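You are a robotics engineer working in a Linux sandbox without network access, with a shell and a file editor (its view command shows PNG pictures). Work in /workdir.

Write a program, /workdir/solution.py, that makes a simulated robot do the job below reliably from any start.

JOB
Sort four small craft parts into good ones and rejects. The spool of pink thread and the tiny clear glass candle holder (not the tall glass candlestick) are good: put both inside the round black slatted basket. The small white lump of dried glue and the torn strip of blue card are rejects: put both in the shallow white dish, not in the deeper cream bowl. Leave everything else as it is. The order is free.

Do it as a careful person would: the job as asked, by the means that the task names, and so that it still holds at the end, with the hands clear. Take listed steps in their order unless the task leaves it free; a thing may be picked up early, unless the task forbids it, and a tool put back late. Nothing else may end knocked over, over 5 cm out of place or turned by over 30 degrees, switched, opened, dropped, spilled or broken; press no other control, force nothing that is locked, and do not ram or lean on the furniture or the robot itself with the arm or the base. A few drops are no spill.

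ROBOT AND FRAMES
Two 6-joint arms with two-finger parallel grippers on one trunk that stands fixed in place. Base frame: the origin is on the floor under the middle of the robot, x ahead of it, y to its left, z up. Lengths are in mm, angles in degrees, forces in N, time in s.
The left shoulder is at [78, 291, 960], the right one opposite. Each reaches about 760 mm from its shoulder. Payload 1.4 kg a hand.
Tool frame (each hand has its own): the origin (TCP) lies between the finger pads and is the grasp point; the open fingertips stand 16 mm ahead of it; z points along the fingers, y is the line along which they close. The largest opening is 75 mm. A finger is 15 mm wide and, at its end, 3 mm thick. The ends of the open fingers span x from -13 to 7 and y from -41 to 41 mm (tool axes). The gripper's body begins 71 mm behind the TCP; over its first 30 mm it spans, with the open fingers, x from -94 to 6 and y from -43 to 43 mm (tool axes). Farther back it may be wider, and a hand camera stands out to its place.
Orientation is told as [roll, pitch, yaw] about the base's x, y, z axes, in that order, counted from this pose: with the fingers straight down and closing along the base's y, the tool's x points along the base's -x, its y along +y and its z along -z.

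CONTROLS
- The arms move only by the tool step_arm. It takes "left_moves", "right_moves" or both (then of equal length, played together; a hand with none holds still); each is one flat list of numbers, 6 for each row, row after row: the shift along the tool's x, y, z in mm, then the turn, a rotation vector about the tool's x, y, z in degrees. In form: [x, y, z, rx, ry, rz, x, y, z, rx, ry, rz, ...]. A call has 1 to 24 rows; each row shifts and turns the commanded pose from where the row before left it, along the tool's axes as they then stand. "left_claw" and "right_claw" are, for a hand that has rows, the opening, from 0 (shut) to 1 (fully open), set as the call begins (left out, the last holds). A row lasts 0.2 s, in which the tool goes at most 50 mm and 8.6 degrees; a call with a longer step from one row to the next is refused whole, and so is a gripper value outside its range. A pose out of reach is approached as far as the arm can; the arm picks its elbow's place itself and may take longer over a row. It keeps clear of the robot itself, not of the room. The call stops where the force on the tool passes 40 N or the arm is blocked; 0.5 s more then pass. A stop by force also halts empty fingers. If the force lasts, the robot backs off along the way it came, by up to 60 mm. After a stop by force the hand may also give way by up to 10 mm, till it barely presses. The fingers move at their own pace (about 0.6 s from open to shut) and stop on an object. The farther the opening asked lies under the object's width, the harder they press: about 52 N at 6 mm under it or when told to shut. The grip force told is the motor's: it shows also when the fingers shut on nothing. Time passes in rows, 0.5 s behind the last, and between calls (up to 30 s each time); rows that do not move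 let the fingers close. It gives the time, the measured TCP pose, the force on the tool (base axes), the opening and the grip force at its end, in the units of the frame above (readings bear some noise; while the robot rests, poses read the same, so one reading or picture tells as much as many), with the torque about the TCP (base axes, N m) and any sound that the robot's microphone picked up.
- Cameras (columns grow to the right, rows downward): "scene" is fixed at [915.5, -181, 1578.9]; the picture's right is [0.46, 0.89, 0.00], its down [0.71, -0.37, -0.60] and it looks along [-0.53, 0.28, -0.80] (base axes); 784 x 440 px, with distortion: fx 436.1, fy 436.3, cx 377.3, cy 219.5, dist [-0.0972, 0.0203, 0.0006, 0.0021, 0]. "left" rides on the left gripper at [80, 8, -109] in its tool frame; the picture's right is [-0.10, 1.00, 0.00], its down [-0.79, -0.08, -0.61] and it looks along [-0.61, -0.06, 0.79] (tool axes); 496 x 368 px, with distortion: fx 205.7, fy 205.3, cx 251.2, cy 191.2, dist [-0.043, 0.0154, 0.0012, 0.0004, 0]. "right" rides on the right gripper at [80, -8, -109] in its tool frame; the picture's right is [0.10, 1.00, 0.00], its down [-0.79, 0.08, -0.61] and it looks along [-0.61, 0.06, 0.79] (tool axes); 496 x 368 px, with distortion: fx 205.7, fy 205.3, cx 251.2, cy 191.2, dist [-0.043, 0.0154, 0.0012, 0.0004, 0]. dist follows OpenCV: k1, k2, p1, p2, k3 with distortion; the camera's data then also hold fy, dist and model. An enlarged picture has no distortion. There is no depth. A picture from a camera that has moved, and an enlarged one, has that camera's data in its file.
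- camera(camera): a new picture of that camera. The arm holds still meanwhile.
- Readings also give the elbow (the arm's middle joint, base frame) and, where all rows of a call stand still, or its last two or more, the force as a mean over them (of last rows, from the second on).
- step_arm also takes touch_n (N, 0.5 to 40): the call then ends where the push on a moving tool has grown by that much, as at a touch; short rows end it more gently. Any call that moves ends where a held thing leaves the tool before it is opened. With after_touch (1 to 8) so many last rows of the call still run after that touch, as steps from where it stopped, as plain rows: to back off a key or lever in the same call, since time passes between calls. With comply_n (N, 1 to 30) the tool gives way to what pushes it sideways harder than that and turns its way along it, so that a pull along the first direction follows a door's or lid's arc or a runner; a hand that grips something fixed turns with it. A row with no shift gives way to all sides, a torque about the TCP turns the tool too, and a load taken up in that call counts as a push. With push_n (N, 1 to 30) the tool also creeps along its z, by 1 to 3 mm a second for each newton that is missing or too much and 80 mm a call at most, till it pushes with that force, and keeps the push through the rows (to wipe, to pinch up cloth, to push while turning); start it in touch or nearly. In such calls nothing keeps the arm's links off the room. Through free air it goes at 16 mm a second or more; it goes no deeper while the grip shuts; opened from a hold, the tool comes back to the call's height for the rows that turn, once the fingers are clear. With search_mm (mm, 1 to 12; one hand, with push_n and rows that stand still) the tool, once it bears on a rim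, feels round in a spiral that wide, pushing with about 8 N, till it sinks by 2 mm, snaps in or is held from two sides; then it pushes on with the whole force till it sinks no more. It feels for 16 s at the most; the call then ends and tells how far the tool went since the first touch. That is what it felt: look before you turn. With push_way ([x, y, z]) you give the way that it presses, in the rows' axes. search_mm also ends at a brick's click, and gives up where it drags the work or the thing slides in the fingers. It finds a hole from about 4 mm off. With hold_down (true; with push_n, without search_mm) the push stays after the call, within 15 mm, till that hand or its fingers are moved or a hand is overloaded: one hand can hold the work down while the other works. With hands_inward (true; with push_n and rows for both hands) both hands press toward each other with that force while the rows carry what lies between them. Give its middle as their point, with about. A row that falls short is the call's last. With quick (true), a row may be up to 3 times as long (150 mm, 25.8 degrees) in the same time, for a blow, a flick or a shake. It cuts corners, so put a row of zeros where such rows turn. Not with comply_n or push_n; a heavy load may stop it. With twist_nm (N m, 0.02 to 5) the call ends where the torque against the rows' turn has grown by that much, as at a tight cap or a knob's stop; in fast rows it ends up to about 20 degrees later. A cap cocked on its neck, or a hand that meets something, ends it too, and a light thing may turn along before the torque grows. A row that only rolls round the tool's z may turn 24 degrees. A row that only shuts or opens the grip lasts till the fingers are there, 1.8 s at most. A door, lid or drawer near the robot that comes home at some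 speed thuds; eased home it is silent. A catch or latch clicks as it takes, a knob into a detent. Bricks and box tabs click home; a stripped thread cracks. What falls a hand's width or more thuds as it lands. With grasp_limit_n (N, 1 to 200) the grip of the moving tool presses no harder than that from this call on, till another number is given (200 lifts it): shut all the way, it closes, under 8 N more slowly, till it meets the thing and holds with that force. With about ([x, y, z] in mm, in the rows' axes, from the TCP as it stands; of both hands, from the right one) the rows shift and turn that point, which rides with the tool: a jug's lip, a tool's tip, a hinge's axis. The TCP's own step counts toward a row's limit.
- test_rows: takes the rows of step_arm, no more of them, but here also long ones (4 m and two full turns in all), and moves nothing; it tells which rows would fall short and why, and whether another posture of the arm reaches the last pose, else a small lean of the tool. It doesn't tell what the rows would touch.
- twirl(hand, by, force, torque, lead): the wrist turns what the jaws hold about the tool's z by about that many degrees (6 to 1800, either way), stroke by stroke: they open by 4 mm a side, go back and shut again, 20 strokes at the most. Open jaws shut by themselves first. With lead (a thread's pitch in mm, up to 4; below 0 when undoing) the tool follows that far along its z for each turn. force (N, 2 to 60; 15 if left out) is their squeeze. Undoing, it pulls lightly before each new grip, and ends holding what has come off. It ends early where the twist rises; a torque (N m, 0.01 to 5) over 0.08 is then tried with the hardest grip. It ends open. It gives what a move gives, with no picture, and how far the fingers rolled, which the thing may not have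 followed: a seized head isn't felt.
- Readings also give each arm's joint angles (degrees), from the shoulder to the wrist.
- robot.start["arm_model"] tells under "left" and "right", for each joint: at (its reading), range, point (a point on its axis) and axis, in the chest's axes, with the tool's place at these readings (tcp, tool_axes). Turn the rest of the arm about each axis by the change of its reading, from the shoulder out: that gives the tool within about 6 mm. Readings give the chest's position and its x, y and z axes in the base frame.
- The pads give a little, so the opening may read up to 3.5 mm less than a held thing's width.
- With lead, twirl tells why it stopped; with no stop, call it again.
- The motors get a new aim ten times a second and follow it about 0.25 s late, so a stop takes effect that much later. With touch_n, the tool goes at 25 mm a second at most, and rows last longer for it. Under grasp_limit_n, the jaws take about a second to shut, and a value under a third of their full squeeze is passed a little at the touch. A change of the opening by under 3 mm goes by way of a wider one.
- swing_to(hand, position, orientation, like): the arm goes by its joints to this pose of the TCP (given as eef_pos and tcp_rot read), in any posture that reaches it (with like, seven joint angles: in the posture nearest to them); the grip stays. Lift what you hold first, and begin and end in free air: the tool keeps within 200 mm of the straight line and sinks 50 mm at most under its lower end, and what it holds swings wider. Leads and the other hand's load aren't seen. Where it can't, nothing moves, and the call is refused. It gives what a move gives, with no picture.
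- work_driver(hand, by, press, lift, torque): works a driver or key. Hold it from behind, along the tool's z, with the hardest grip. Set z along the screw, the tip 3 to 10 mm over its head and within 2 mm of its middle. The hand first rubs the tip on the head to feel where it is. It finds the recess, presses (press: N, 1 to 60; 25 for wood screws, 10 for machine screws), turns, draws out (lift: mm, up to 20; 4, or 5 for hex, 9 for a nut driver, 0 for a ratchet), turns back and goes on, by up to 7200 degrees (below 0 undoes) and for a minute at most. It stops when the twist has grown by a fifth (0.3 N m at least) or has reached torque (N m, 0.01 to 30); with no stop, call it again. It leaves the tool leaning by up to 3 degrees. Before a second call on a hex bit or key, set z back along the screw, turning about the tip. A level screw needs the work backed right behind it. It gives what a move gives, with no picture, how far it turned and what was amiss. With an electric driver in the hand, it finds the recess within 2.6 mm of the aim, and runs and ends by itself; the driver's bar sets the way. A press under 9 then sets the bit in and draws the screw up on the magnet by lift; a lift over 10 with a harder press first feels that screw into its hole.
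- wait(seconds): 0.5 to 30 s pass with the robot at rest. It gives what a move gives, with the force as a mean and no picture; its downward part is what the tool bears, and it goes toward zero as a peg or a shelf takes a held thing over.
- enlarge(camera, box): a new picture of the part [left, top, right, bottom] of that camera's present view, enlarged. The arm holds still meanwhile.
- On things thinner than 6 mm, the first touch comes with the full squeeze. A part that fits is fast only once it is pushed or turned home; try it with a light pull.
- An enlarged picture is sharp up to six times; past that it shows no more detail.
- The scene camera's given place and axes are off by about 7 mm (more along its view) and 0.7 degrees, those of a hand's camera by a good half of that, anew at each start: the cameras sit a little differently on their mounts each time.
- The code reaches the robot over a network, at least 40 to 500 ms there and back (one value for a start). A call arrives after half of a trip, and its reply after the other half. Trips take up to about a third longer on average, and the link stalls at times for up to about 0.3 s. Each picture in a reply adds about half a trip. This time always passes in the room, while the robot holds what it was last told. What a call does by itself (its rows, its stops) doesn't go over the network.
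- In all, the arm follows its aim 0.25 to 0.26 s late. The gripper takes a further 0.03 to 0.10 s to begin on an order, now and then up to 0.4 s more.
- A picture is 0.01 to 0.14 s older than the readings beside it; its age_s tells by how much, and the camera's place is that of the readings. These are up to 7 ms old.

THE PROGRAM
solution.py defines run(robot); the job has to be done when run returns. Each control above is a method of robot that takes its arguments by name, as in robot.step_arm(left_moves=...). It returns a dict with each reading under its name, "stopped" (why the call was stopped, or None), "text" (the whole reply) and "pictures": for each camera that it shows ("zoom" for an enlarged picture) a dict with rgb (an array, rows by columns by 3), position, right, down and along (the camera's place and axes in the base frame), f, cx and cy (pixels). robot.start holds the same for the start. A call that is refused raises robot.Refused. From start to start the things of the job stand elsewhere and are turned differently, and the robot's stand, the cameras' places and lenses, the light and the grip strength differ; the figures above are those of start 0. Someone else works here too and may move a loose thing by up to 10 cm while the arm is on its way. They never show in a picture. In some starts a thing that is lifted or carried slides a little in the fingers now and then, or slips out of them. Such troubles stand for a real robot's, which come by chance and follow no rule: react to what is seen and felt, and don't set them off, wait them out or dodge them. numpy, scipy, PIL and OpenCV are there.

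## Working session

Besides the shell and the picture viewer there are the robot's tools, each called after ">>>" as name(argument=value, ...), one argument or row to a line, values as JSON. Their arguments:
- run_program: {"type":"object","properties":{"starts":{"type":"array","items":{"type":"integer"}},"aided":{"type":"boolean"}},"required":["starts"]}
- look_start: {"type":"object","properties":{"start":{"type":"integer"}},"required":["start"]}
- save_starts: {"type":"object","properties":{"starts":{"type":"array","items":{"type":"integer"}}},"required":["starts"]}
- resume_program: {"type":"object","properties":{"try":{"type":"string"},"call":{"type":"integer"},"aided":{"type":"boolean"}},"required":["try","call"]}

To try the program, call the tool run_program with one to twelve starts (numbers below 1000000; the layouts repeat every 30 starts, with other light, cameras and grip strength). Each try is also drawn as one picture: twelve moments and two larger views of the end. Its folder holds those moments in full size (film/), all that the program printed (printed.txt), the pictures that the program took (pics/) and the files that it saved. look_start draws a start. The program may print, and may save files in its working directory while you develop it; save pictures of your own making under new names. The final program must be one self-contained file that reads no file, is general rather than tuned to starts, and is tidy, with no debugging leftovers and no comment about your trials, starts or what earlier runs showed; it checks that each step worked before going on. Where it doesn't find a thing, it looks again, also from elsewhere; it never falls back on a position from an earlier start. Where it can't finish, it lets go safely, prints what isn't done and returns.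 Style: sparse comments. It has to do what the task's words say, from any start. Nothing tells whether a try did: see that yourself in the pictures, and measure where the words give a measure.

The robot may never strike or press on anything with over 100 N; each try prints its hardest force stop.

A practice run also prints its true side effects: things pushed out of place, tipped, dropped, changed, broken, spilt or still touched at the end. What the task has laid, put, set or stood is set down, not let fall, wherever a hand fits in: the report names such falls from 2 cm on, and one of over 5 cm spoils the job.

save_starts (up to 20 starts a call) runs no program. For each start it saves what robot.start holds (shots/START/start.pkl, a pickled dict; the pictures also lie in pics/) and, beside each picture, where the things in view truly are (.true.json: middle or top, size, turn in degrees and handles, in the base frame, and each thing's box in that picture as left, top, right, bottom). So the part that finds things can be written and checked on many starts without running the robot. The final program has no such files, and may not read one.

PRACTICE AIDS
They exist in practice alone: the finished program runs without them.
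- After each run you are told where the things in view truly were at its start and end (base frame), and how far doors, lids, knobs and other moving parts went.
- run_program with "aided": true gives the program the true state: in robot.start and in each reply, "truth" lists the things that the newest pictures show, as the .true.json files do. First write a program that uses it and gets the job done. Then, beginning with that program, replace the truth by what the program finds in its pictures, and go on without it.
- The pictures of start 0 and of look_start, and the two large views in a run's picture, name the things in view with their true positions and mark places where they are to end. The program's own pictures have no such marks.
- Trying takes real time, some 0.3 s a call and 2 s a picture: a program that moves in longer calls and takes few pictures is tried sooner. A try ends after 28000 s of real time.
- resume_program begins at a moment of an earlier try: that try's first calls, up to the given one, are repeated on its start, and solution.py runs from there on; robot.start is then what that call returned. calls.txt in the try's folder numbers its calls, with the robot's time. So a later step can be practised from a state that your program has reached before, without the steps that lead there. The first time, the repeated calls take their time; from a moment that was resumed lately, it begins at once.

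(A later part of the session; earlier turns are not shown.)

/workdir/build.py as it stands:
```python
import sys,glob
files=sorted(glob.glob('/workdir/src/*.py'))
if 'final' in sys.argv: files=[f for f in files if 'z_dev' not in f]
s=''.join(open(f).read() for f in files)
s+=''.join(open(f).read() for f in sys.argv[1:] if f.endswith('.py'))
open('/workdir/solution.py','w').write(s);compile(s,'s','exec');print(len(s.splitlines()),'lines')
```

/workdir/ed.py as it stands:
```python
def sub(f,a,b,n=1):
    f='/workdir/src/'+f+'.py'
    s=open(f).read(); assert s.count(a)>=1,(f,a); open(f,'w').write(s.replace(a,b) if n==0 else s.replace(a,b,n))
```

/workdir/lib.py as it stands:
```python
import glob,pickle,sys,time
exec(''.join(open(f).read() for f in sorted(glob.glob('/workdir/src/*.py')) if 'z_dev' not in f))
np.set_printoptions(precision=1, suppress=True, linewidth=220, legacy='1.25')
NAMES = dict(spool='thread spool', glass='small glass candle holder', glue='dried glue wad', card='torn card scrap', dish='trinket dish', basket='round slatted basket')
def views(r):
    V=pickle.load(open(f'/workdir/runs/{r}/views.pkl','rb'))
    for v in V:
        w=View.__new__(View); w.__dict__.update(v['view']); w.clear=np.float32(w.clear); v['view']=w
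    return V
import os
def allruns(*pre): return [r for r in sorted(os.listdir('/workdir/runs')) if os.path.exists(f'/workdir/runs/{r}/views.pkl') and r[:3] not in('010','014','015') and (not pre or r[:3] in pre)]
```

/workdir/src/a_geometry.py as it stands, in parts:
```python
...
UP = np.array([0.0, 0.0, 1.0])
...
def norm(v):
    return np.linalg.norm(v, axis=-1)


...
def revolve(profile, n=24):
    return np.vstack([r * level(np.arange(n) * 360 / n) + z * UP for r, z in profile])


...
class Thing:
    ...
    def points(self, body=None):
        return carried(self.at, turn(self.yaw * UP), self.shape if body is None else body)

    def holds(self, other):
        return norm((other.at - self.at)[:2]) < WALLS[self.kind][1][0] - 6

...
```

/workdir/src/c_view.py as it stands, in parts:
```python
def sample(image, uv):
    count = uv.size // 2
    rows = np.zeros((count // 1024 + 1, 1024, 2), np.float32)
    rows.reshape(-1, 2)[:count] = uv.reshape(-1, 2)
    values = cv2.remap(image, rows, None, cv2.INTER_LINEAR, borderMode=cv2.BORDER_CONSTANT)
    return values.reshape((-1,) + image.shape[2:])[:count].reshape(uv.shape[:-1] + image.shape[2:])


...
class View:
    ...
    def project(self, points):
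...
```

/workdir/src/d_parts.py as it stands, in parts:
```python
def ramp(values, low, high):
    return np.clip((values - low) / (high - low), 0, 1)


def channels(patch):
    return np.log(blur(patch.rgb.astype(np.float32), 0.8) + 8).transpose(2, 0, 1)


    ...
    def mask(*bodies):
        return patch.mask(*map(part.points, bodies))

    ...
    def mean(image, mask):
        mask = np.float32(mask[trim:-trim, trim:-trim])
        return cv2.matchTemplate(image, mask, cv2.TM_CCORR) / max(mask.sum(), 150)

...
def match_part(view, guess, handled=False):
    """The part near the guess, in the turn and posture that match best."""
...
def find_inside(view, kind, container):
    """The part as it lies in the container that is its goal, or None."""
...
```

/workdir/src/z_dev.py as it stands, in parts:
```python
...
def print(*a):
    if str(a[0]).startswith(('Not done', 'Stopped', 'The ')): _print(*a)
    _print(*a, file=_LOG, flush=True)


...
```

```bash
cd /workdir && cat > t_in3.py <<'EOF'
from lib import *
ims=[];rows=[]
for r in allruns('018','019','022','023','024','028','029'):
    done=set()
    for v in views(r):
        w=v['view']
        if w.position[2]<1200 or w.f[0]<700: continue
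        T=v['truth']
        if NAMES['dish'] not in T or NAMES['card'] not in T: continue
        C=Thing('dish',T[NAMES['dish']]['centre']+v['offset'])
        if (sample(w.clear,w.project(C.at+revolve([(50,10)])))<1).any(): continue
        there=bool(C.holds(Thing('card',T[NAMES['card']]['centre']+v['offset'])))
        if there in done and not there: continue
        done.add(there)
        patch=w.patch(C.at+15*UP,170); red,green,blue=channels(patch)
        inside=patch.mask(C.points(revolve([(47,23)])))>0
        p=find_inside(w,'card',C)
        d=(blue-red)[inside]
        rows.append((there,r,v['call'],np.percentile(d,[20,50,95]).round(2).tolist(),None if p is None else round(p.score,2)))
        if (p is not None)!=there: ims.append(patch.rgb)
for t in (False,True):
    R=[x for x in rows if x[0]==t]; print(t,len(R))
    for x in sorted(R,key=lambda x:-x[3][0])[:6]: print(x)
    print(sorted(x[4] or 0 for x in R)[:12] if t else sorted(x[4] or 0 for x in R)[-8:])
if ims: cv2.imwrite('o.png',np.hstack(ims[:6])[...,::-1])
print(len(ims))
EOF
python3 t_in3.py
```

```text
False 51
(False, '029_start329', 2, [-0.0, -0.0, 0.0], 0.27)
(False, '029_start311', 2, [-0.07, -0.05, -0.01], None)
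(False, '023_start228', 2, [-0.08, -0.03, 0.0], None)
(False, '024_start228', 2, [-0.08, -0.03, 0.0], None)
(False, '024_start250', 2, [-0.13, -0.09, -0.03], None)
(False, '024_start254', 2, [-0.13, -0.1, -0.04], None)
[0, 0, 0, 0, 0, 0, 0, 0.27]
True 58
(True, '022_start2', 123, [-0.18, -0.17, 0.62], 0.81)
(True, '022_start2', 125, [-0.18, -0.17, 0.63], 0.81)
(True, '022_start2', 146, [-0.18, -0.17, 0.62], 0.81)
(True, '022_start2', 148, [-0.18, -0.17, 0.62], 0.81)
(True, '022_start2', 173, [-0.18, -0.17, 0.63], 0.81)
(True, '022_start2', 175, [-0.18, -0.17, 0.62], 0.81)
[0, 0, 0, 0, 0.58, 0.58, 0.68, 0.68, 0.7, 0.71, 0.71, 0.71]
5
```

View /workdir/o.png

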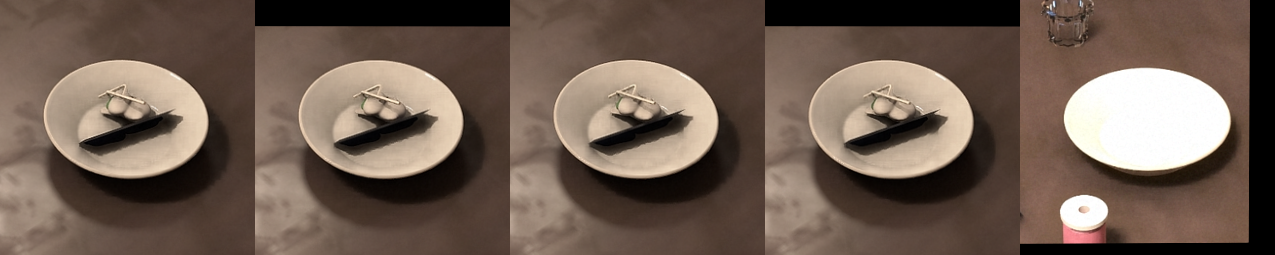

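```bash
cd /workdir && cat > /tmp/e3.py <<'EOF'
import sys; sys.path.insert(0,'/workdir')
from ed import sub
sub('d_parts','''        "blue": ramp(blue - red, -0.15, 0.1),''','''        "blue": ramp(blue - red, -0.15, 0.1) * ramp(red, 5.4, 5.1),''')
EOF
cat t_part.py | head -40; cat > t_card.py <<'EOF'
from lib import *
S=[];M=[]
for r in allruns('023','024','028','029'):
    for v in views(r):
        if v['args']!=('card',) or v['tag'] not in('close','inside'): continue
        T=v['truth'][NAMES['card']]; w=v['view']
        if v['tag']=='close':
            g=Thing('card',T['centre']+v['offset']); p=match_part(w,g); S.append((round(p.score,2),round(norm((p.at-g.at)[:2]))))
print(len(S),sorted(S)[:12],np.mean(S,0))
EOF
python3 t_card.py; python3 /tmp/e3.py; python3 t_card.py; python3 t_in3.py
```

```text
from lib import *
kinds=sys.argv[1].split(',')
rng=np.random.default_rng(0)
T={'card':np.arange(0,180,10),'glue':np.arange(0,360,10),'spool':[0],'glass':[0]}
for kind in kinds:
    res=[];tiles=[]
    for r in allruns(*sys.argv[2:]):
        for i,v in enumerate(views(r)):
            w=v['view']; t=v['truth'].get(NAMES[kind])
            if not t or kind in v['sorted'] or (v['held'] and v['kind']==kind) or t['centre'][2]>775 or t['centre'][2]<750: continue
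            mode='zoom' if w.size[0]>600 else 'hover' if v['args']==(kind,) else 'down' if v['args']==(None,) and v['kind']==kind else 'far'
            c=t['centre']+v['offset']; uv=w.project(c); d=w.depth(c)
            if d<20 or (uv<25).any() or (uv>w.size-25).any() or sample(w.clear,uv[None])[0]<1 or (mode=='far' and (w.f[0]/d<.6 or i%2)): continue
            g=Thing(kind,c[:2]+rng.normal(size=2)*4)
            p=fit_part(w,g,T[kind]); p=fit_part(w,p,p.yaw+np.arange(-6,7,3) if len(T[kind])>1 else [0])
            e=(p.at-c)[:2]; away=(c-w.position)[:2]; away/=norm(away)
            ey=wrap(p.yaw-t['yaw']-(110 if kind=='glue' else 0),360 if kind=='glue' else 180) if len(T[kind])>1 else 0
            res.append((mode,r[9:],i,p.score,e@away,e[1]*away[0]-e[0]*away[1],ey))
            P=w.patch(c,90); im=P.rgb[...,::-1].copy()
            for wt,cue,m in pattern(P,p):
                if wt>0: cv2.drawContours(im,cv2.findContours(m,0,1)[0],-1,(0,255,0),1)
            cv2.putText(im,f'{r[9:]}:{i} {mode} {p.score:.2f}',(1,10),0,0.35,(0,255,255),1); cv2.putText(im,f'{norm(e):.0f}mm {ey:.0f}',(1,130),0,0.35,(0,255,255),1)
            tiles.append(im)
    np.set_printoptions(precision=2)
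    for mode in('zoom','hover','down','far'):
        a=np.array([x[3:] for x in res if x[0]==mode])
        if len(a): print(kind,mode,len(a),'score',np.percentile(a[:,0],[0,10,50]),'mean',a[:,1:].mean(0),'sd',a[:,1:].std(0),'max',abs(a[:,1:]).max(0))
    bad=np.argsort([x[3]-np.hypot(x[4],x[5])/30-abs(x[6])/90-(.25 if x[0] in('hover','zoom') else 0) for x in res])[:22]
    t=[tiles[j] for j in bad]
    cv2.imwrite(f'w_{kind}.png',np.vstack([np.hstack(t[i:i+11]) for i in (0,11)]))
cv2.imwrite('o.png',np.vstack([cv2.imread(f'w_{k}.png') for k in kinds]))
107 [(0.49, 5), (0.51, 3), (0.58, 4), (0.63, 5), (0.64, 3), (0.66, 3), (0.67, 5), (0.71, 2), (0.71, 4), (0.72, 3), (0.73, 2), (0.73, 3)] [0.8 2.6]
107 [(0.49, 5), (0.51, 3), (0.58, 4), (0.63, 5), (0.64, 3), (0.66, 3), (0.67, 5), (0.71, 2), (0.71, 4), (0.72, 3), (0.73, 2), (0.73, 3)] [0.8 2.6]
False 51
(False, '029_start329', 2, [-0.0, -0.0, 0.0], None)
(False, '029_start311', 2, [-0.07, -0.05, -0.01], None)
(False, '023_start228', 2, [-0.08, -0.03, 0.0], None)
(False, '024_start228', 2, [-0.08, -0.03, 0.0], None)
(False, '024_start250', 2, [-0.13, -0.09, -0.03], None)
(False, '024_start254', 2, [-0.13, -0.1, -0.04], None)
[0, 0, 0, 0, 0, 0, 0, 0]
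True 58
(True, '022_start2', 123, [-0.18, -0.17, 0.62], 0.85)
(True, '022_start2', 125, [-0.18, -0.17, 0.63], 0.85)
(True, '022_start2', 146, [-0.18, -0.17, 0.62], 0.85)
(True, '022_start2', 148, [-0.18, -0.17, 0.62], 0.84)
(True, '022_start2', 173, [-0.18, -0.17, 0.63], 0.85)
(True, '022_start2', 175, [-0.18, -0.17, 0.62], 0.84)
[0, 0, 0, 0, 0.58, 0.58, 0.68, 0.68, 0.7, 0.71, 0.71, 0.71]
4
```

```bash
cd /workdir && python3 build.py final && awk 'length>120' solution.py | wc -l && grep -n "truth\|open(\|pickle" solution.py; python3 -m pyflakes solution.py 2>/dev/null; cp solution.py solution_030.bak
```

```text
1233 lines
0
```

>>> run_program(
  starts=[1000,1001,1002,1003,1004,1005,1006,1007,1008,1009,1010,1011],
)

```text
start 1000: the program ran to its end; ended at 271 s after 145 calls; force stops 0; side effects: none; picture: runs/030_start1000/film.png
truly, at the start (base frame, mm): thread spool middle [485.0, 18.0, 771.0], turned -154.0 degrees; round slatted basket middle [638.0, -23.0, 788.0], turned 44.0 degrees; small glass candle holder middle [447.0, 91.0, 764.0], turned 147.0 degrees; dried glue wad middle [325.0, 48.0, 756.0], turned 144.0 degrees; trinket dish middle [511.0, 150.0, 762.0], turned -45.0 degrees; torn card scrap middle [501.0, -74.0, 759.0], turned 156.0 degrees; ring light middle [514.0, 321.0, 955.0], turned -45.0 degrees; ring light key middle [493.0, 309.0, 772.0], slid to -0.0 (shut 0.0, open 2.0); eraser middle [553.0, -161.0, 756.0], turned -45.0 degrees; wide glue brush middle [624.0, 175.0, 756.0], turned -41.0 degrees
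truly, at the end (base frame, mm): thread spool middle [627.0, -34.0, 775.0], turned -164.0 degrees; round slatted basket middle [637.0, -24.0, 788.0], turned 43.0 degrees; small glass candle holder middle [665.0, -24.0, 768.0], turned 131.0 degrees; dried glue wad middle [496.0, 158.0, 764.0], turned 118.0 degrees; trinket dish middle [511.0, 149.0, 762.0], turned -46.0 degrees; torn card scrap middle [518.0, 145.0, 771.0], turned -136.0 degrees; glued vase middle [255.0, 648.0, 802.0], turned -45.0 degrees; shallow plastic tub middle [274.0, 668.0, 777.0], turned -28.0 degrees; glue dish middle [141.0, 754.0, 763.0], turned -26.0 degrees; silver glitter jar lid middle [133.0, 870.0, 866.0], turned -45.0 degrees; flat glue brush middle [-13.0, 845.0, 756.0], turned -53.0 degrees; silver glitter jar middle [133.0, 870.0, 811.0], turned -45.0 degrees
truly, parts that move: ring light key slides from 0 (shut) to 2 (open) mm: -0 at the start, -0 to -0 on the way, -0 at the end

start 1001: the program ran to its end; ended at 271 s after 166 calls; force stops 0; side effects: thread spool was let fall 3 cm into its place; small glass candle holder was let fall 3 cm into its place; picture: runs/030_start1001/film.png
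truly, at the start (base frame, mm): thread spool middle [622.0, 39.0, 771.0], turned 33.0 degrees; round slatted basket middle [765.0, -33.0, 788.0], turned -45.0 degrees; small glass candle holder middle [624.0, -75.0, 764.0], turned -144.0 degrees; dried glue wad middle [435.0, 13.0, 756.0], turned 150.0 degrees; trinket dish middle [509.0, 113.0, 762.0], turned 11.0 degrees; torn card scrap middle [574.0, -141.0, 759.0], turned 24.0 degrees; ring light middle [620.0, 286.0, 955.0], turned -45.0 degrees
truly, at the end (base frame, mm): thread spool middle [741.0, -15.0, 768.0], turned 77.0 degrees; round slatted basket middle [765.0, -33.0, 788.0], turned -45.0 degrees; small glass candle holder middle [775.0, -40.0, 768.0], turned -142.0 degrees; dried glue wad middle [504.0, 97.0, 766.0], turned 104.0 degrees; trinket dish middle [509.0, 113.0, 762.0], turned 11.0 degrees; torn card scrap middle [504.0, 122.0, 771.0], turned 42.0 degrees; shallow plastic tub middle [379.0, 633.0, 777.0], turned -28.0 degrees
truly, parts that move: ring light key slides from 0 (shut) to 2 (open) mm: -0 at the start, -0 to -0 on the way, -0 at the end
The spool was let go in the basket, but no camera shows it there.

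start 1002: the program ran to its end; ended at 254 s after 146 calls; force stops 0; side effects: none; picture: runs/030_start1002/film.png
truly, at the start (base frame, mm): thread spool middle [453.0, -29.0, 771.0], turned -110.0 degrees; round slatted basket middle [708.0, -121.0, 788.0], turned -36.0 degrees; small glass candle holder middle [500.0, 26.0, 764.0], turned -4.0 degrees; dried glue wad middle [418.0, 84.0, 756.0], turned 178.0 degrees; trinket dish middle [579.0, 84.0, 762.0], turned -36.0 degrees; torn card scrap middle [460.0, -96.0, 759.0], turned 24.0 degrees; ring light middle [549.0, 286.0, 955.0], turned -45.0 degrees; ring light key middle [528.0, 274.0, 772.0], slid to -0.0 (shut 0.0, open 2.0); eraser middle [589.0, -196.0, 756.0], turned -45.0 degrees
truly, at the end (base frame, mm): thread spool middle [696.0, -126.0, 775.0], turned -135.0 degrees; round slatted basket middle [708.0, -121.0, 788.0], turned -35.0 degrees; small glass candle holder middle [735.0, -121.0, 768.0], turned -8.0 degrees; dried glue wad middle [567.0, 98.0, 764.0], turned 119.0 degrees; trinket dish middle [579.0, 84.0, 762.0], turned -36.0 degrees; torn card scrap middle [584.0, 81.0, 770.0], turned 44.0 degrees; glued vase middle [290.0, 613.0, 802.0], turned -45.0 degrees; shallow plastic tub middle [309.0, 633.0, 777.0], turned -28.0 degrees
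truly, parts that move: ring light key slides from 0 (shut) to 2 (open) mm: -0 at the start, -0 to -0 on the way, -0 at the end

start 1003: the program ran to its end; ended at 280 s after 154 calls; force stops 0; side effects: none; picture: runs/030_start1003/film.png
truly, at the start (base frame, mm): thread spool middle [449.0, -153.0, 771.0], turned 107.0 degrees; round slatted basket middle [624.0, -33.0, 788.0], turned -45.0 degrees; small glass candle holder middle [359.0, 17.0, 764.0], turned 135.0 degrees; dried glue wad middle [309.0, 146.0, 756.0], turned -42.0 degrees; trinket dish middle [489.0, 99.0, 762.0], turned -127.0 degrees; torn card scrap middle [403.0, -75.0, 759.0], turned -124.0 degrees; ring light middle [479.0, 286.0, 955.0], turned -45.0 degrees; ring light key middle [457.0, 274.0, 772.0], slid to -0.0 (shut 0.0, open 2.0); wide glue brush middle [589.0, 139.0, 756.0], turned -41.0 degrees
truly, at the end (base frame, mm): thread spool middle [606.0, -39.0, 775.0], turned 111.0 degrees; round slatted basket middle [624.0, -33.0, 788.0], turned -45.0 degrees; small glass candle holder middle [650.0, -35.0, 768.0], turned 113.0 degrees; dried glue wad middle [478.0, 86.0, 764.0], turned -73.0 degrees; trinket dish middle [490.0, 98.0, 762.0], turned -129.0 degrees; torn card scrap middle [497.0, 102.0, 770.0], turned 119.0 degrees; glued vase middle [219.0, 613.0, 802.0], turned -45.0 degrees; shallow plastic tub middle [238.0, 633.0, 777.0], turned -28.0 degrees; glue dish middle [105.0, 719.0, 763.0], turned -26.0 degrees; silver glitter jar lid middle [97.0, 834.0, 866.0], turned -45.0 degrees; silver glitter jar middle [97.0, 834.0, 811.0], turned -45.0 degrees; flat glue brush middle [-49.0, 810.0, 756.0], turned -53.0 degrees; tall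 glass candlestick middle [190.0, 861.0, 852.0], turned -35.0 degrees; glue bottle lid middle [24.0, 894.0, 861.0], turned 105.0 degrees; print key middle [295.0, 868.0, 1007.0], slid to -0.0 (shut 0.0, open 2.0); plastic offcut middle [23.0, 851.0, 751.0], turned -38.0 degrees
truly, parts that move: ring light key slides from 0 (shut) to 2 (open) mm: -0 at the start, -0 to -0 on the way, -0 at the end; tripod clamp jaw slides from -2 (shut) to 20 (open) mm: -0.3 at the start, -0.3 to -0.3 on the way, -0.3 at the end; print key slides from 0 (shut) to 2 (open) mm: -0 at the start, -0 to -0 on the way, -0 at the end

start 1004: the program ran to its end; ended at 334 s after 178 calls; force stops 0; side effects: none; picture: runs/030_start1004/film.png
truly, at the start (base frame, mm): thread spool middle [571.0, 16.0, 771.0], turned -138.0 degrees; round slatted basket middle [675.0, -99.0, 788.0], turned 121.0 degrees; small glass candle holder middle [432.0, 70.0, 764.0], turned 12.0 degrees; dried glue wad middle [322.0, 155.0, 756.0], turned -83.0 degrees; trinket dish middle [546.0, 115.0, 762.0], turned -45.0 degrees; torn card scrap middle [497.0, -62.0, 759.0], turned 160.0 degrees; ring light middle [549.0, 286.0, 955.0], turned -45.0 degrees; ring light key middle [528.0, 274.0, 772.0], slid to -0.0 (shut 0.0, open 2.0); eraser middle [589.0, -196.0, 756.0], turned -45.0 degrees
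truly, at the end (base frame, mm): thread spool middle [659.0, -107.0, 775.0], turned -150.0 degrees; round slatted basket middle [675.0, -99.0, 788.0], turned 121.0 degrees; small glass candle holder middle [700.0, -106.0, 768.0], turned -15.0 degrees; dried glue wad middle [529.0, 113.0, 770.0], turned -50.0 degrees; trinket dish middle [546.0, 115.0, 762.0], turned -45.0 degrees; torn card scrap middle [550.0, 112.0, 769.0], turned -143.0 degrees; glued vase middle [290.0, 613.0, 802.0], turned -45.0 degrees; glue dish middle [176.0, 719.0, 763.0], turned -26.0 degrees; shallow plastic tub middle [309.0, 633.0, 777.0], turned -28.0 degrees; silver glitter jar lid middle [168.0, 834.0, 866.0], turned -45.0 degrees; flat glue brush middle [22.0, 810.0, 756.0], turned -53.0 degrees; silver glitter jar middle [168.0, 834.0, 811.0], turned -45.0 degrees; glue bottle lid middle [95.0, 894.0, 861.0], turned 105.0 degrees; glue bottle middle [95.0, 894.0, 807.0], turned 105.0 degrees; tall glass candlestick middle [260.0, 861.0, 852.0], turned -35.0 degrees
truly, parts that move: ring light key slides from 0 (shut) to 2 (open) mm: -0 at the start, -0 to -0 on the way, -0 at the end; tripod clamp jaw slides from -2 (shut) to 20 (open) mm: -0.3 at the start, -0.3 to -0.3 on the way, -0.3 at the end

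start 1005: the program ran to its end; ended at 280 s after 152 calls; force stops 0; side effects: none; picture: runs/030_start1005/film.png
truly, at the start (base frame, mm): thread spool middle [570.0, -126.0, 771.0], turned 106.0 degrees; round slatted basket middle [700.0, -202.0, 788.0], turned 117.0 degrees; small glass candle holder middle [417.0, 13.0, 764.0], turned -118.0 degrees; dried glue wad middle [329.0, 29.0, 756.0], turned 161.0 degrees; trinket dish middle [564.0, 12.0, 762.0], turned -138.0 degrees; torn card scrap middle [347.0, -91.0, 759.0], turned 142.0 degrees; ring light middle [549.0, 215.0, 955.0], turned -45.0 degrees; ring light key middle [528.0, 203.0, 772.0], slid to -0.0 (shut 0.0, open 2.0); eraser middle [589.0, -267.0, 756.0], turned -45.0 degrees
truly, at the end (base frame, mm): thread spool middle [688.0, -205.0, 775.0], turned 94.0 degrees; round slatted basket middle [700.0, -202.0, 788.0], turned 117.0 degrees; small glass candle holder middle [728.0, -209.0, 768.0], turned -148.0 degrees; dried glue wad middle [552.0, 1.0, 764.0], turned 104.0 degrees; trinket dish middle [563.0, 12.0, 762.0], turned -138.0 degrees; torn card scrap middle [577.0, 21.0, 774.0], turned 122.0 degrees; glued vase middle [290.0, 542.0, 802.0], turned -45.0 degrees; glue dish middle [176.0, 648.0, 763.0], turned -26.0 degrees; silver glitter jar lid middle [168.0, 764.0, 866.0], turned -45.0 degrees; shallow plastic tub middle [309.0, 562.0, 777.0], turned -28.0 degrees; flat glue brush middle [22.0, 739.0, 756.0], turned -53.0 degrees; silver glitter jar middle [168.0, 764.0, 811.0], turned -45.0 degrees; glue bottle lid middle [95.0, 823.0, 861.0], turned 105.0 degrees; plastic offcut middle [93.0, 780.0, 751.0], turned -38.0 degrees; glue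 bottle middle [95.0, 823.0, 807.0], turned 105.0 degrees; tall glass candlestick middle [260.0, 790.0, 852.0], turned -35.0 degrees
truly, parts that move: ring light key slides from 0 (shut) to 2 (open) mm: -0 at the start, -0 to -0 on the way, -0 at the end; tripod clamp jaw slides from -2 (shut) to 20 (open) mm: -0.3 at the start, -0.3 to -0.3 on the way, -0.3 at the end

start 1006: the program ran to its end; ended at 261 s after 145 calls; force stops 0; side effects: small glass candle holder was let fall 2 cm into its place; picture: runs/030_start1006/film.png
truly, at the start (base frame, mm): thread spool middle [576.0, -105.0, 771.0], turned 118.0 degrees; round slatted basket middle [747.0, -146.0, 788.0], turned -171.0 degrees; small glass candle holder middle [606.0, 12.0, 764.0], turned 122.0 degrees; dried glue wad middle [330.0, 28.0, 756.0], turned -152.0 degrees; trinket dish middle [430.0, 115.0, 762.0], turned -134.0 degrees; torn card scrap middle [457.0, -128.0, 759.0], turned -40.0 degrees; ring light middle [549.0, 286.0, 955.0], turned -45.0 degrees; eraser middle [589.0, -196.0, 756.0], turned -45.0 degrees; ring light key middle [528.0, 274.0, 772.0], slid to -0.0 (shut 0.0, open 2.0)
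truly, at the end (base frame, mm): thread spool middle [750.0, -121.0, 768.0], turned 148.0 degrees; round slatted basket middle [747.0, -146.0, 788.0], turned -171.0 degrees; small glass candle holder middle [780.0, -134.0, 768.0], turned 78.0 degrees; dried glue wad middle [442.0, 95.0, 767.0], turned 166.0 degrees; trinket dish middle [430.0, 115.0, 762.0], turned -134.0 degrees; torn card scrap middle [430.0, 116.0, 767.0], turned 30.0 degrees; glued vase middle [290.0, 613.0, 802.0], turned -45.0 degrees; glue dish middle [176.0, 719.0, 763.0], turned -26.0 degrees; shallow plastic tub middle [309.0, 633.0, 777.0], turned -28.0 degrees; silver glitter jar lid middle [168.0, 834.0, 866.0], turned -45.0 degrees; flat glue brush middle [22.0, 810.0, 756.0], turned -53.0 degrees; silver glitter jar middle [168.0, 834.0, 811.0], turned -45.0 degrees; glue bottle lid middle [95.0, 894.0, 861.0], turned 105.0 degrees
truly, parts that move: ring light key slides from 0 (shut) to 2 (open) mm: -0 at the start, -0 to -0 on the way, -0 at the end

start 1007: the program ran to its end; ended at 381 s after 209 calls; force stops 0; side effects: none; picture: runs/030_start1007/film.png
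truly, at the start (base frame, mm): thread spool middle [493.0, -30.0, 771.0], turned -117.0 degrees; round slatted basket middle [727.0, -145.0, 788.0], turned 23.0 degrees; small glass candle holder middle [619.0, -28.0, 764.0], turned -84.0 degrees; dried glue wad middle [413.0, 2.0, 756.0], turned -92.0 degrees; trinket dish middle [462.0, 87.0, 762.0], turned -46.0 degrees; torn card scrap middle [548.0, -80.0, 759.0], turned 72.0 degrees; ring light middle [549.0, 286.0, 955.0], turned -45.0 degrees; eraser middle [589.0, -196.0, 756.0], turned -45.0 degrees; ring light key middle [528.0, 274.0, 772.0], slid to -0.0 (shut 0.0, open 2.0)
truly, at the end (base frame, mm): thread spool middle [702.0, -124.0, 775.0], turned -117.0 degrees; round slatted basket middle [726.0, -145.0, 788.0], turned 23.0 degrees; small glass candle holder middle [747.0, -140.0, 768.0], turned -62.0 degrees; dried glue wad middle [453.0, 94.0, 767.0], turned -75.0 degrees; trinket dish middle [462.0, 87.0, 762.0], turned -46.0 degrees; torn card scrap middle [466.0, 83.0, 769.0], turned 41.0 degrees; glued vase middle [290.0, 613.0, 802.0], turned -45.0 degrees; glue dish middle [176.0, 719.0, 763.0], turned -26.0 degrees; shallow plastic tub middle [309.0, 633.0, 777.0], turned -28.0 degrees; silver glitter jar lid middle [168.0, 834.0, 866.0], turned -45.0 degrees; flat glue brush middle [22.0, 810.0, 756.0], turned -53.0 degrees; silver glitter jar middle [168.0, 834.0, 811.0], turned -45.0 degrees; glue bottle lid middle [95.0, 894.0, 861.0], turned 105.0 degrees; glue bottle middle [95.0, 894.0, 807.0], turned 105.0 degrees; tall glass candlestick middle [260.0, 861.0, 852.0], turned -35.0 degrees
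truly, parts that move: ring light key slides from 0 (shut) to 2 (open) mm: -0 at the start, -0 to -0 on the way, -0 at the end

start 1008: the program ran to its end; ended at 256 s after 148 calls; force stops 0; side effects: none; picture: runs/030_start1008/film.png
truly, at the start (base frame, mm): thread spool middle [505.0, -212.0, 771.0], turned 147.0 degrees; round slatted basket middle [617.0, -130.0, 788.0], turned -39.0 degrees; small glass candle holder middle [497.0, -76.0, 764.0], turned -45.0 degrees; dried glue wad middle [339.0, 79.0, 756.0], turned 131.0 degrees; trinket dish middle [470.0, 47.0, 762.0], turned 101.0 degrees; torn card scrap middle [395.0, -121.0, 759.0], turned -77.0 degrees; ring light middle [549.0, 215.0, 955.0], turned -45.0 degrees; ring light key middle [528.0, 203.0, 772.0], slid to -0.0 (shut 0.0, open 2.0)
truly, at the end (base frame, mm): thread spool middle [658.0, -122.0, 775.0], turned 141.0 degrees; round slatted basket middle [617.0, -130.0, 788.0], turned -39.0 degrees; small glass candle holder middle [619.0, -115.0, 768.0], turned -15.0 degrees; dried glue wad middle [458.0, 57.0, 764.0], turned 103.0 degrees; trinket dish middle [470.0, 46.0, 762.0], turned 101.0 degrees; torn card scrap middle [474.0, 41.0, 769.0], turned -141.0 degrees; glue dish middle [176.0, 648.0, 763.0], turned -26.0 degrees; glued vase middle [290.0, 542.0, 802.0], turned -45.0 degrees; shallow plastic tub middle [309.0, 562.0, 777.0], turned -28.0 degrees
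truly, parts that move: ring light key slides from 0 (shut) to 2 (open) mm: -0 at the start, -0 to -0 on the way, -0 at the end

start 1009: the program ran to its end; ended at 268 s after 161 calls; force stops 0; side effects: none; picture: runs/030_start1009/film.png
truly, at the start (base frame, mm): thread spool middle [479.0, 33.0, 771.0], turned -93.0 degrees; round slatted basket middle [730.0, 2.0, 788.0], turned -45.0 degrees; small glass candle holder middle [540.0, -18.0, 764.0], turned -52.0 degrees; dried glue wad middle [371.0, 93.0, 756.0], turned -23.0 degrees; trinket dish middle [474.0, 185.0, 762.0], turned -138.0 degrees; torn card scrap middle [490.0, -66.0, 759.0], turned -178.0 degrees; ring light middle [585.0, 321.0, 955.0], turned -45.0 degrees; ring light key middle [564.0, 309.0, 772.0], slid to -0.0 (shut 0.0, open 2.0); eraser middle [624.0, -161.0, 756.0], turned -45.0 degrees
truly, at the end (base frame, mm): thread spool middle [751.0, -1.0, 775.0], turned -97.0 degrees; round slatted basket middle [727.0, 3.0, 788.0], turned -45.0 degrees; small glass candle holder middle [716.0, 11.0, 768.0], turned -61.0 degrees; dried glue wad middle [475.0, 172.0, 765.0], turned -63.0 degrees; trinket dish middle [473.0, 185.0, 762.0], turned -138.0 degrees; torn card scrap middle [468.0, 193.0, 771.0], turned -135.0 degrees; glued vase middle [325.0, 648.0, 802.0], turned -45.0 degrees; glue dish middle [211.0, 754.0, 763.0], turned -26.0 degrees; shallow plastic tub middle [344.0, 668.0, 777.0], turned -28.0 degrees; flat glue brush middle [57.0, 845.0, 756.0], turned -53.0 degrees; silver glitter jar lid middle [204.0, 870.0, 866.0], turned -45.0 degrees; silver glitter jar middle [204.0, 870.0, 811.0], turned -45.0 degrees
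truly, parts that move: ring light key slides from 0 (shut) to 2 (open) mm: -0 at the start, -0 to -0 on the way, -0 at the end

start 1010: the program ran to its end; ended at 530 s after 258 calls; force stops 0; side effects: none; picture: runs/030_start1010/film.png
truly, at the start (base frame, mm): thread spool middle [590.0, -39.0, 771.0], turned -83.0 degrees; round slatted basket middle [693.0, -113.0, 788.0], turned 41.0 degrees; small glass candle holder middle [470.0, 45.0, 764.0], turned -57.0 degrees; dried glue wad middle [274.0, 84.0, 756.0], turned -86.0 degrees; trinket dish middle [546.0, 115.0, 762.0], turned -45.0 degrees; torn card scrap middle [476.0, -73.0, 759.0], turned -111.0 degrees; ring light middle [549.0, 286.0, 955.0], turned -45.0 degrees; eraser middle [589.0, -196.0, 756.0], turned -45.0 degrees; ring light key middle [528.0, 274.0, 772.0], slid to -0.0 (shut 0.0, open 2.0)
truly, at the end (base frame, mm): thread spool middle [715.0, -84.0, 775.0], turned -39.0 degrees; round slatted basket middle [693.0, -113.0, 788.0], turned 41.0 degrees; small glass candle holder middle [708.0, -136.0, 768.0], turned -111.0 degrees; dried glue wad middle [531.0, 99.0, 769.0], turned -95.0 degrees; trinket dish middle [547.0, 112.0, 762.0], turned -52.0 degrees; torn card scrap middle [549.0, 113.0, 769.0], turned 129.0 degrees; glued vase middle [290.0, 613.0, 802.0], turned -45.0 degrees; glue dish middle [176.0, 719.0, 763.0], turned -26.0 degrees; shallow plastic tub middle [309.0, 633.0, 777.0], turned -28.0 degrees; silver glitter jar lid middle [168.0, 834.0, 866.0], turned -45.0 degrees; flat glue brush middle [22.0, 810.0, 756.0], turned -53.0 degrees; silver glitter jar middle [168.0, 834.0, 811.0], turned -45.0 degrees; glue bottle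 lid middle [95.0, 894.0, 861.0], turned 105.0 degrees; glue bottle middle [95.0, 894.0, 807.0], turned 105.0 degrees; tall glass candlestick middle [260.0, 861.0, 852.0], turned -35.0 degrees
truly, parts that move: ring light key slides from 0 (shut) to 2 (open) mm: -0 at the start, -0 to -0 on the way, -0 at the end

start 1011: the program ran to its end; ended at 272 s after 162 calls; force stops 0; side effects: none; picture: runs/030_start1011/film.png
truly, at the start (base frame, mm): thread spool middle [661.0, 16.0, 771.0], turned 129.0 degrees; round slatted basket middle [744.0, -93.0, 788.0], turned -135.0 degrees; small glass candle holder middle [441.0, -11.0, 764.0], turned 145.0 degrees; dried glue wad middle [318.0, 147.0, 756.0], turned 169.0 degrees; trinket dish middle [464.0, 100.0, 762.0], turned -132.0 degrees; torn card scrap middle [513.0, -127.0, 759.0], turned -108.0 degrees; glued vase middle [290.0, 613.0, 802.0], turned -45.0 degrees; shallow plastic tub middle [309.0, 633.0, 777.0], turned -28.0 degrees; ring light middle [549.0, 286.0, 955.0], turned -45.0 degrees; glue dish middle [176.0, 719.0, 763.0], turned -26.0 degrees; tripod clamp jaw middle [467.0, 794.0, 1029.0], slid to -0.3 (shut -2.0, open 20.0); ring light key middle [528.0, 274.0, 772.0], slid to -0.0 (shut 0.0, open 2.0); silver glitter jar lid middle [168.0, 834.0, 866.0], turned -45.0 degrees; bead pack middle [488.0, 696.0, 754.0], turned -68.0 degrees; tripod head middle [484.0, 810.0, 975.0], turned to 0.2 degrees (shut 0.0, open 25.0); power bank middle [478.0, 816.0, 1001.0], turned 135.0 degrees
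truly, at the end (base frame, mm): thread spool middle [727.0, -101.0, 775.0], turned 119.0 degrees; round slatted basket middle [744.0, -93.0, 788.0], turned -135.0 degrees; small glass candle holder middle [772.0, -98.0, 768.0], turned 133.0 degrees; dried glue wad middle [456.0, 115.0, 764.0], turned 45.0 degrees; trinket dish middle [464.0, 101.0, 762.0], turned -130.0 degrees; torn card scrap middle [471.0, 95.0, 770.0], turned -130.0 degrees; glued vase middle [290.0, 613.0, 802.0], turned -45.0 degrees; glue dish middle [176.0, 719.0, 763.0], turned -26.0 degrees; shallow plastic tub middle [309.0, 633.0, 777.0], turned -28.0 degrees; silver glitter jar lid middle [168.0, 834.0, 866.0], turned -45.0 degrees; flat glue brush middle [22.0, 810.0, 756.0], turned -53.0 degrees; silver glitter jar middle [168.0, 834.0, 811.0], turned -45.0 degrees; glue bottle lid middle [95.0, 894.0, 861.0], turned 105.0 degrees
truly, parts that move: tripod clamp jaw slides from -2 (shut) to 20 (open) mm: -0.3 at the start, -0.3 to -0.3 on the way, -0.3 at the end; ring light key slides from 0 (shut) to 2 (open) mm: -0 at the start, -0 to -0 on the way, -0 at the end; tripod head turns from 0 (shut) to 25 (open) degrees: 0.2 at the start, 0.2 to 0.2 on the way, 0.2 at the end
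```

View /workdir/runs/030_start1010/film.png

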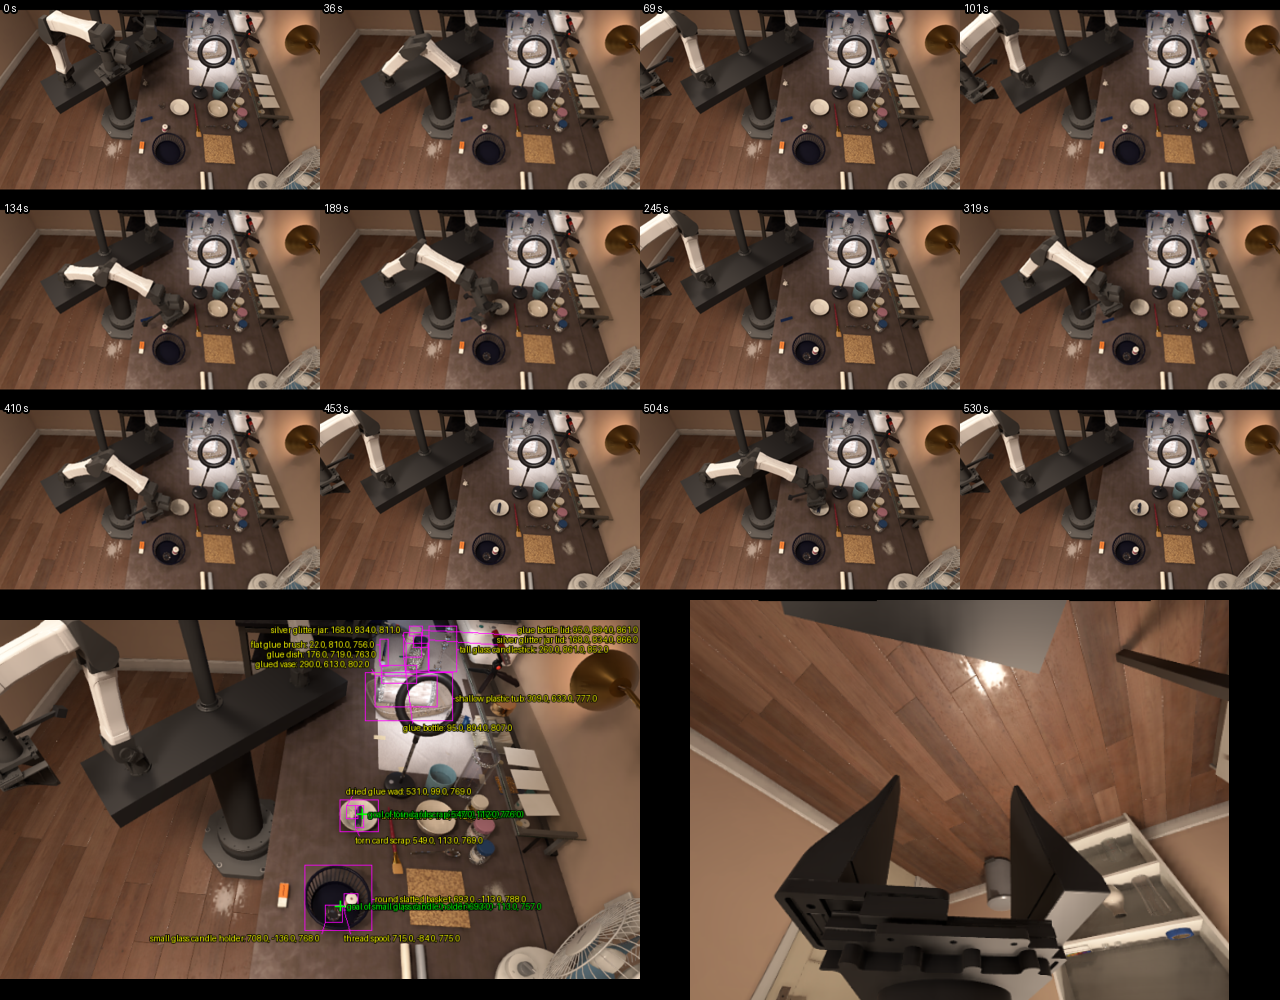

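```bash
cd /workdir && ls runs/030_start1010 runs/030_start1010/film; ls runs/030_start1010/pics | grep png | tr '\n' ' '; cat endpics.py; head -3 runs/030_start1010/calls.txt; cat runs/030_start10*/printed.txt
```

```text
runs/030_start1010:
calls.txt
film
film.png
pics
printed.txt
solution.py

runs/030_start1010/film:
00_0s.png
01_36s.png
02_69s.png
03_101s.png
04_134s.png
05_189s.png
06_245s.png
07_319s.png
08_410s.png
09_453s.png
10_504s.png
11_530s.png
000_left.png 000_right.png 000_scene.png 001_scene.png 002_zoom.png 003_zoom.png 004_zoom.png 011_right.png 013_right.png 014_zoom.png 018_right.png 019_zoom.png 038_scene.png 039_zoom.png 040_scene.png 041_zoom.png 042_zoom.png 043_zoom.png 047_right.png 048_zoom.png 058_scene.png 059_zoom.png 060_scene.png 061_zoom.png 062_zoom.png 063_zoom.png 067_right.png 070_right.png 071_zoom.png 074_right.png 075_zoom.png 085_right.png 090_scene.png 096_scene.png 104_scene.png 105_zoom.png 108_right.png 109_zoom.png 113_right.png 114_zoom.png 122_right.png 127_scene.png 133_scene.png 141_scene.png 142_zoom.png 145_right.png 146_zoom.png 150_right.png 151_zoom.png 169_scene.png 170_zoom.png 171_scene.png 172_zoom.png 173_zoom.png 174_zoom.png 177_right.png 178_zoom.png 182_right.png 183_zoom.png 203_scene.png 204_zoom.png 205_scene.png 206_zoom.png 207_zoom.png 208_zoom.png 211_right.png 212_zoom.png 215_right.png 217_zoom.png 233_right.png 238_scene.png 248_scene.png 249_zoom.png 252_right.png 253_zoom.png 256_right.png 257_zoom.png 272_right.png 276_scene.png 278_scene.png 285_scene.png 286_zoom.png 288_scene.png 289_zoom.png 290_zoom.png import sys,cv2,glob,numpy as np,pickle
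exec(open('/workdir/src/a_geometry.py').read()+open('/workdir/src/c_view.py').read())
rows=[]
for r in sys.argv[2:]:
    V=pickle.load(open(f'/workdir/runs/{r}/views.pkl','rb'))
    sel=[V[i] for i in range(1,len(V)) if len(V[i]['sorted'])>len(V[i-1]['sorted'])]
    t=[v['view']['rgb'][:200,48:448,::-1] for v in sel]
    t+=[t[0]*0]*(4-len(t));rows.append(np.hstack(t[:4]))
cv2.imwrite(sys.argv[1],np.vstack(rows))
1 0.2 s camera
2 1.6 s enlarge
3 5.1 s enlarge
The spool was let go in the basket, but no camera shows it there.
```

```bash
cd /workdir && cat > tiles.py <<'EOF'
import sys,cv2,glob,numpy as np
r=sys.argv[1];ims=[]
for n in sys.argv[2:]:
    f=glob.glob(f'/workdir/runs/{r}/pics/{int(n):03d}_*.png')[0];im=cv2.imread(f);s=min(400/im.shape[1],290/im.shape[0]);im=cv2.resize(im,None,fx=s,fy=s,interpolation=cv2.INTER_AREA)
    im=np.pad(im,((0,290-im.shape[0]),(0,400-im.shape[1]),(0,0)));cv2.putText(im,n,(5,18),0,0.6,(0,255,255),1);ims.append(im)
while len(ims)%4: ims.append(0*ims[0])
cv2.imwrite('/workdir/o.png',np.vstack([np.hstack(ims[i:i+4]) for i in range(0,len(ims),4)]))
EOF
python3 tiles.py 030_start1010 13 14 18 19 42 47 48 62 67 70 71 74 146 150 151 178 182 183 212 217; sed -n 10,62p runs/030_start1010/calls.txt | tr '\n' ';'
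```

```text
10 26.9 s camera;11 27.6 s enlarge;12 29.2 s step_arm;13 31.3 s step_arm;14 31.6 s camera;15 32.3 s enlarge;16 34.1 s step_arm;17 35.6 s step_arm;18 39.6 s step_arm;19 43.5 s step_arm;20 44.6 s step_arm;21 48.8 s step_arm;22 49.9 s step_arm;23 51.5 s step_arm;24 53.6 s step_arm;25 55.5 s step_arm;26 60.2 s step_arm;27 65.9 s step_arm;28 67.4 s step_arm;29 67.8 s camera;30 68.7 s enlarge;31 69.3 s camera;32 70.3 s enlarge;33 71.1 s enlarge;34 71.9 s enlarge;35 78.2 s step_arm;36 82.1 s step_arm;37 82.5 s camera;38 83.2 s enlarge;39 85.8 s step_arm;40 88.3 s step_arm;41 90.4 s step_arm;42 94.9 s step_arm;43 100.6 s step_arm;44 102.1 s step_arm;45 102.5 s camera;46 103.3 s enlarge;47 104.0 s camera;48 104.9 s enlarge;49 105.7 s enlarge;50 106.5 s enlarge;51 112.7 s step_arm;52 115.5 s step_arm;53 115.9 s camera;54 120.4 s step_arm;55 120.8 s camera;56 121.5 s enlarge;57 124.0 s step_arm;58 126.1 s step_arm;59 126.5 s camera;60 127.2 s enlarge;61 129.0 s step_arm;62 130.6 s step_arm;
```

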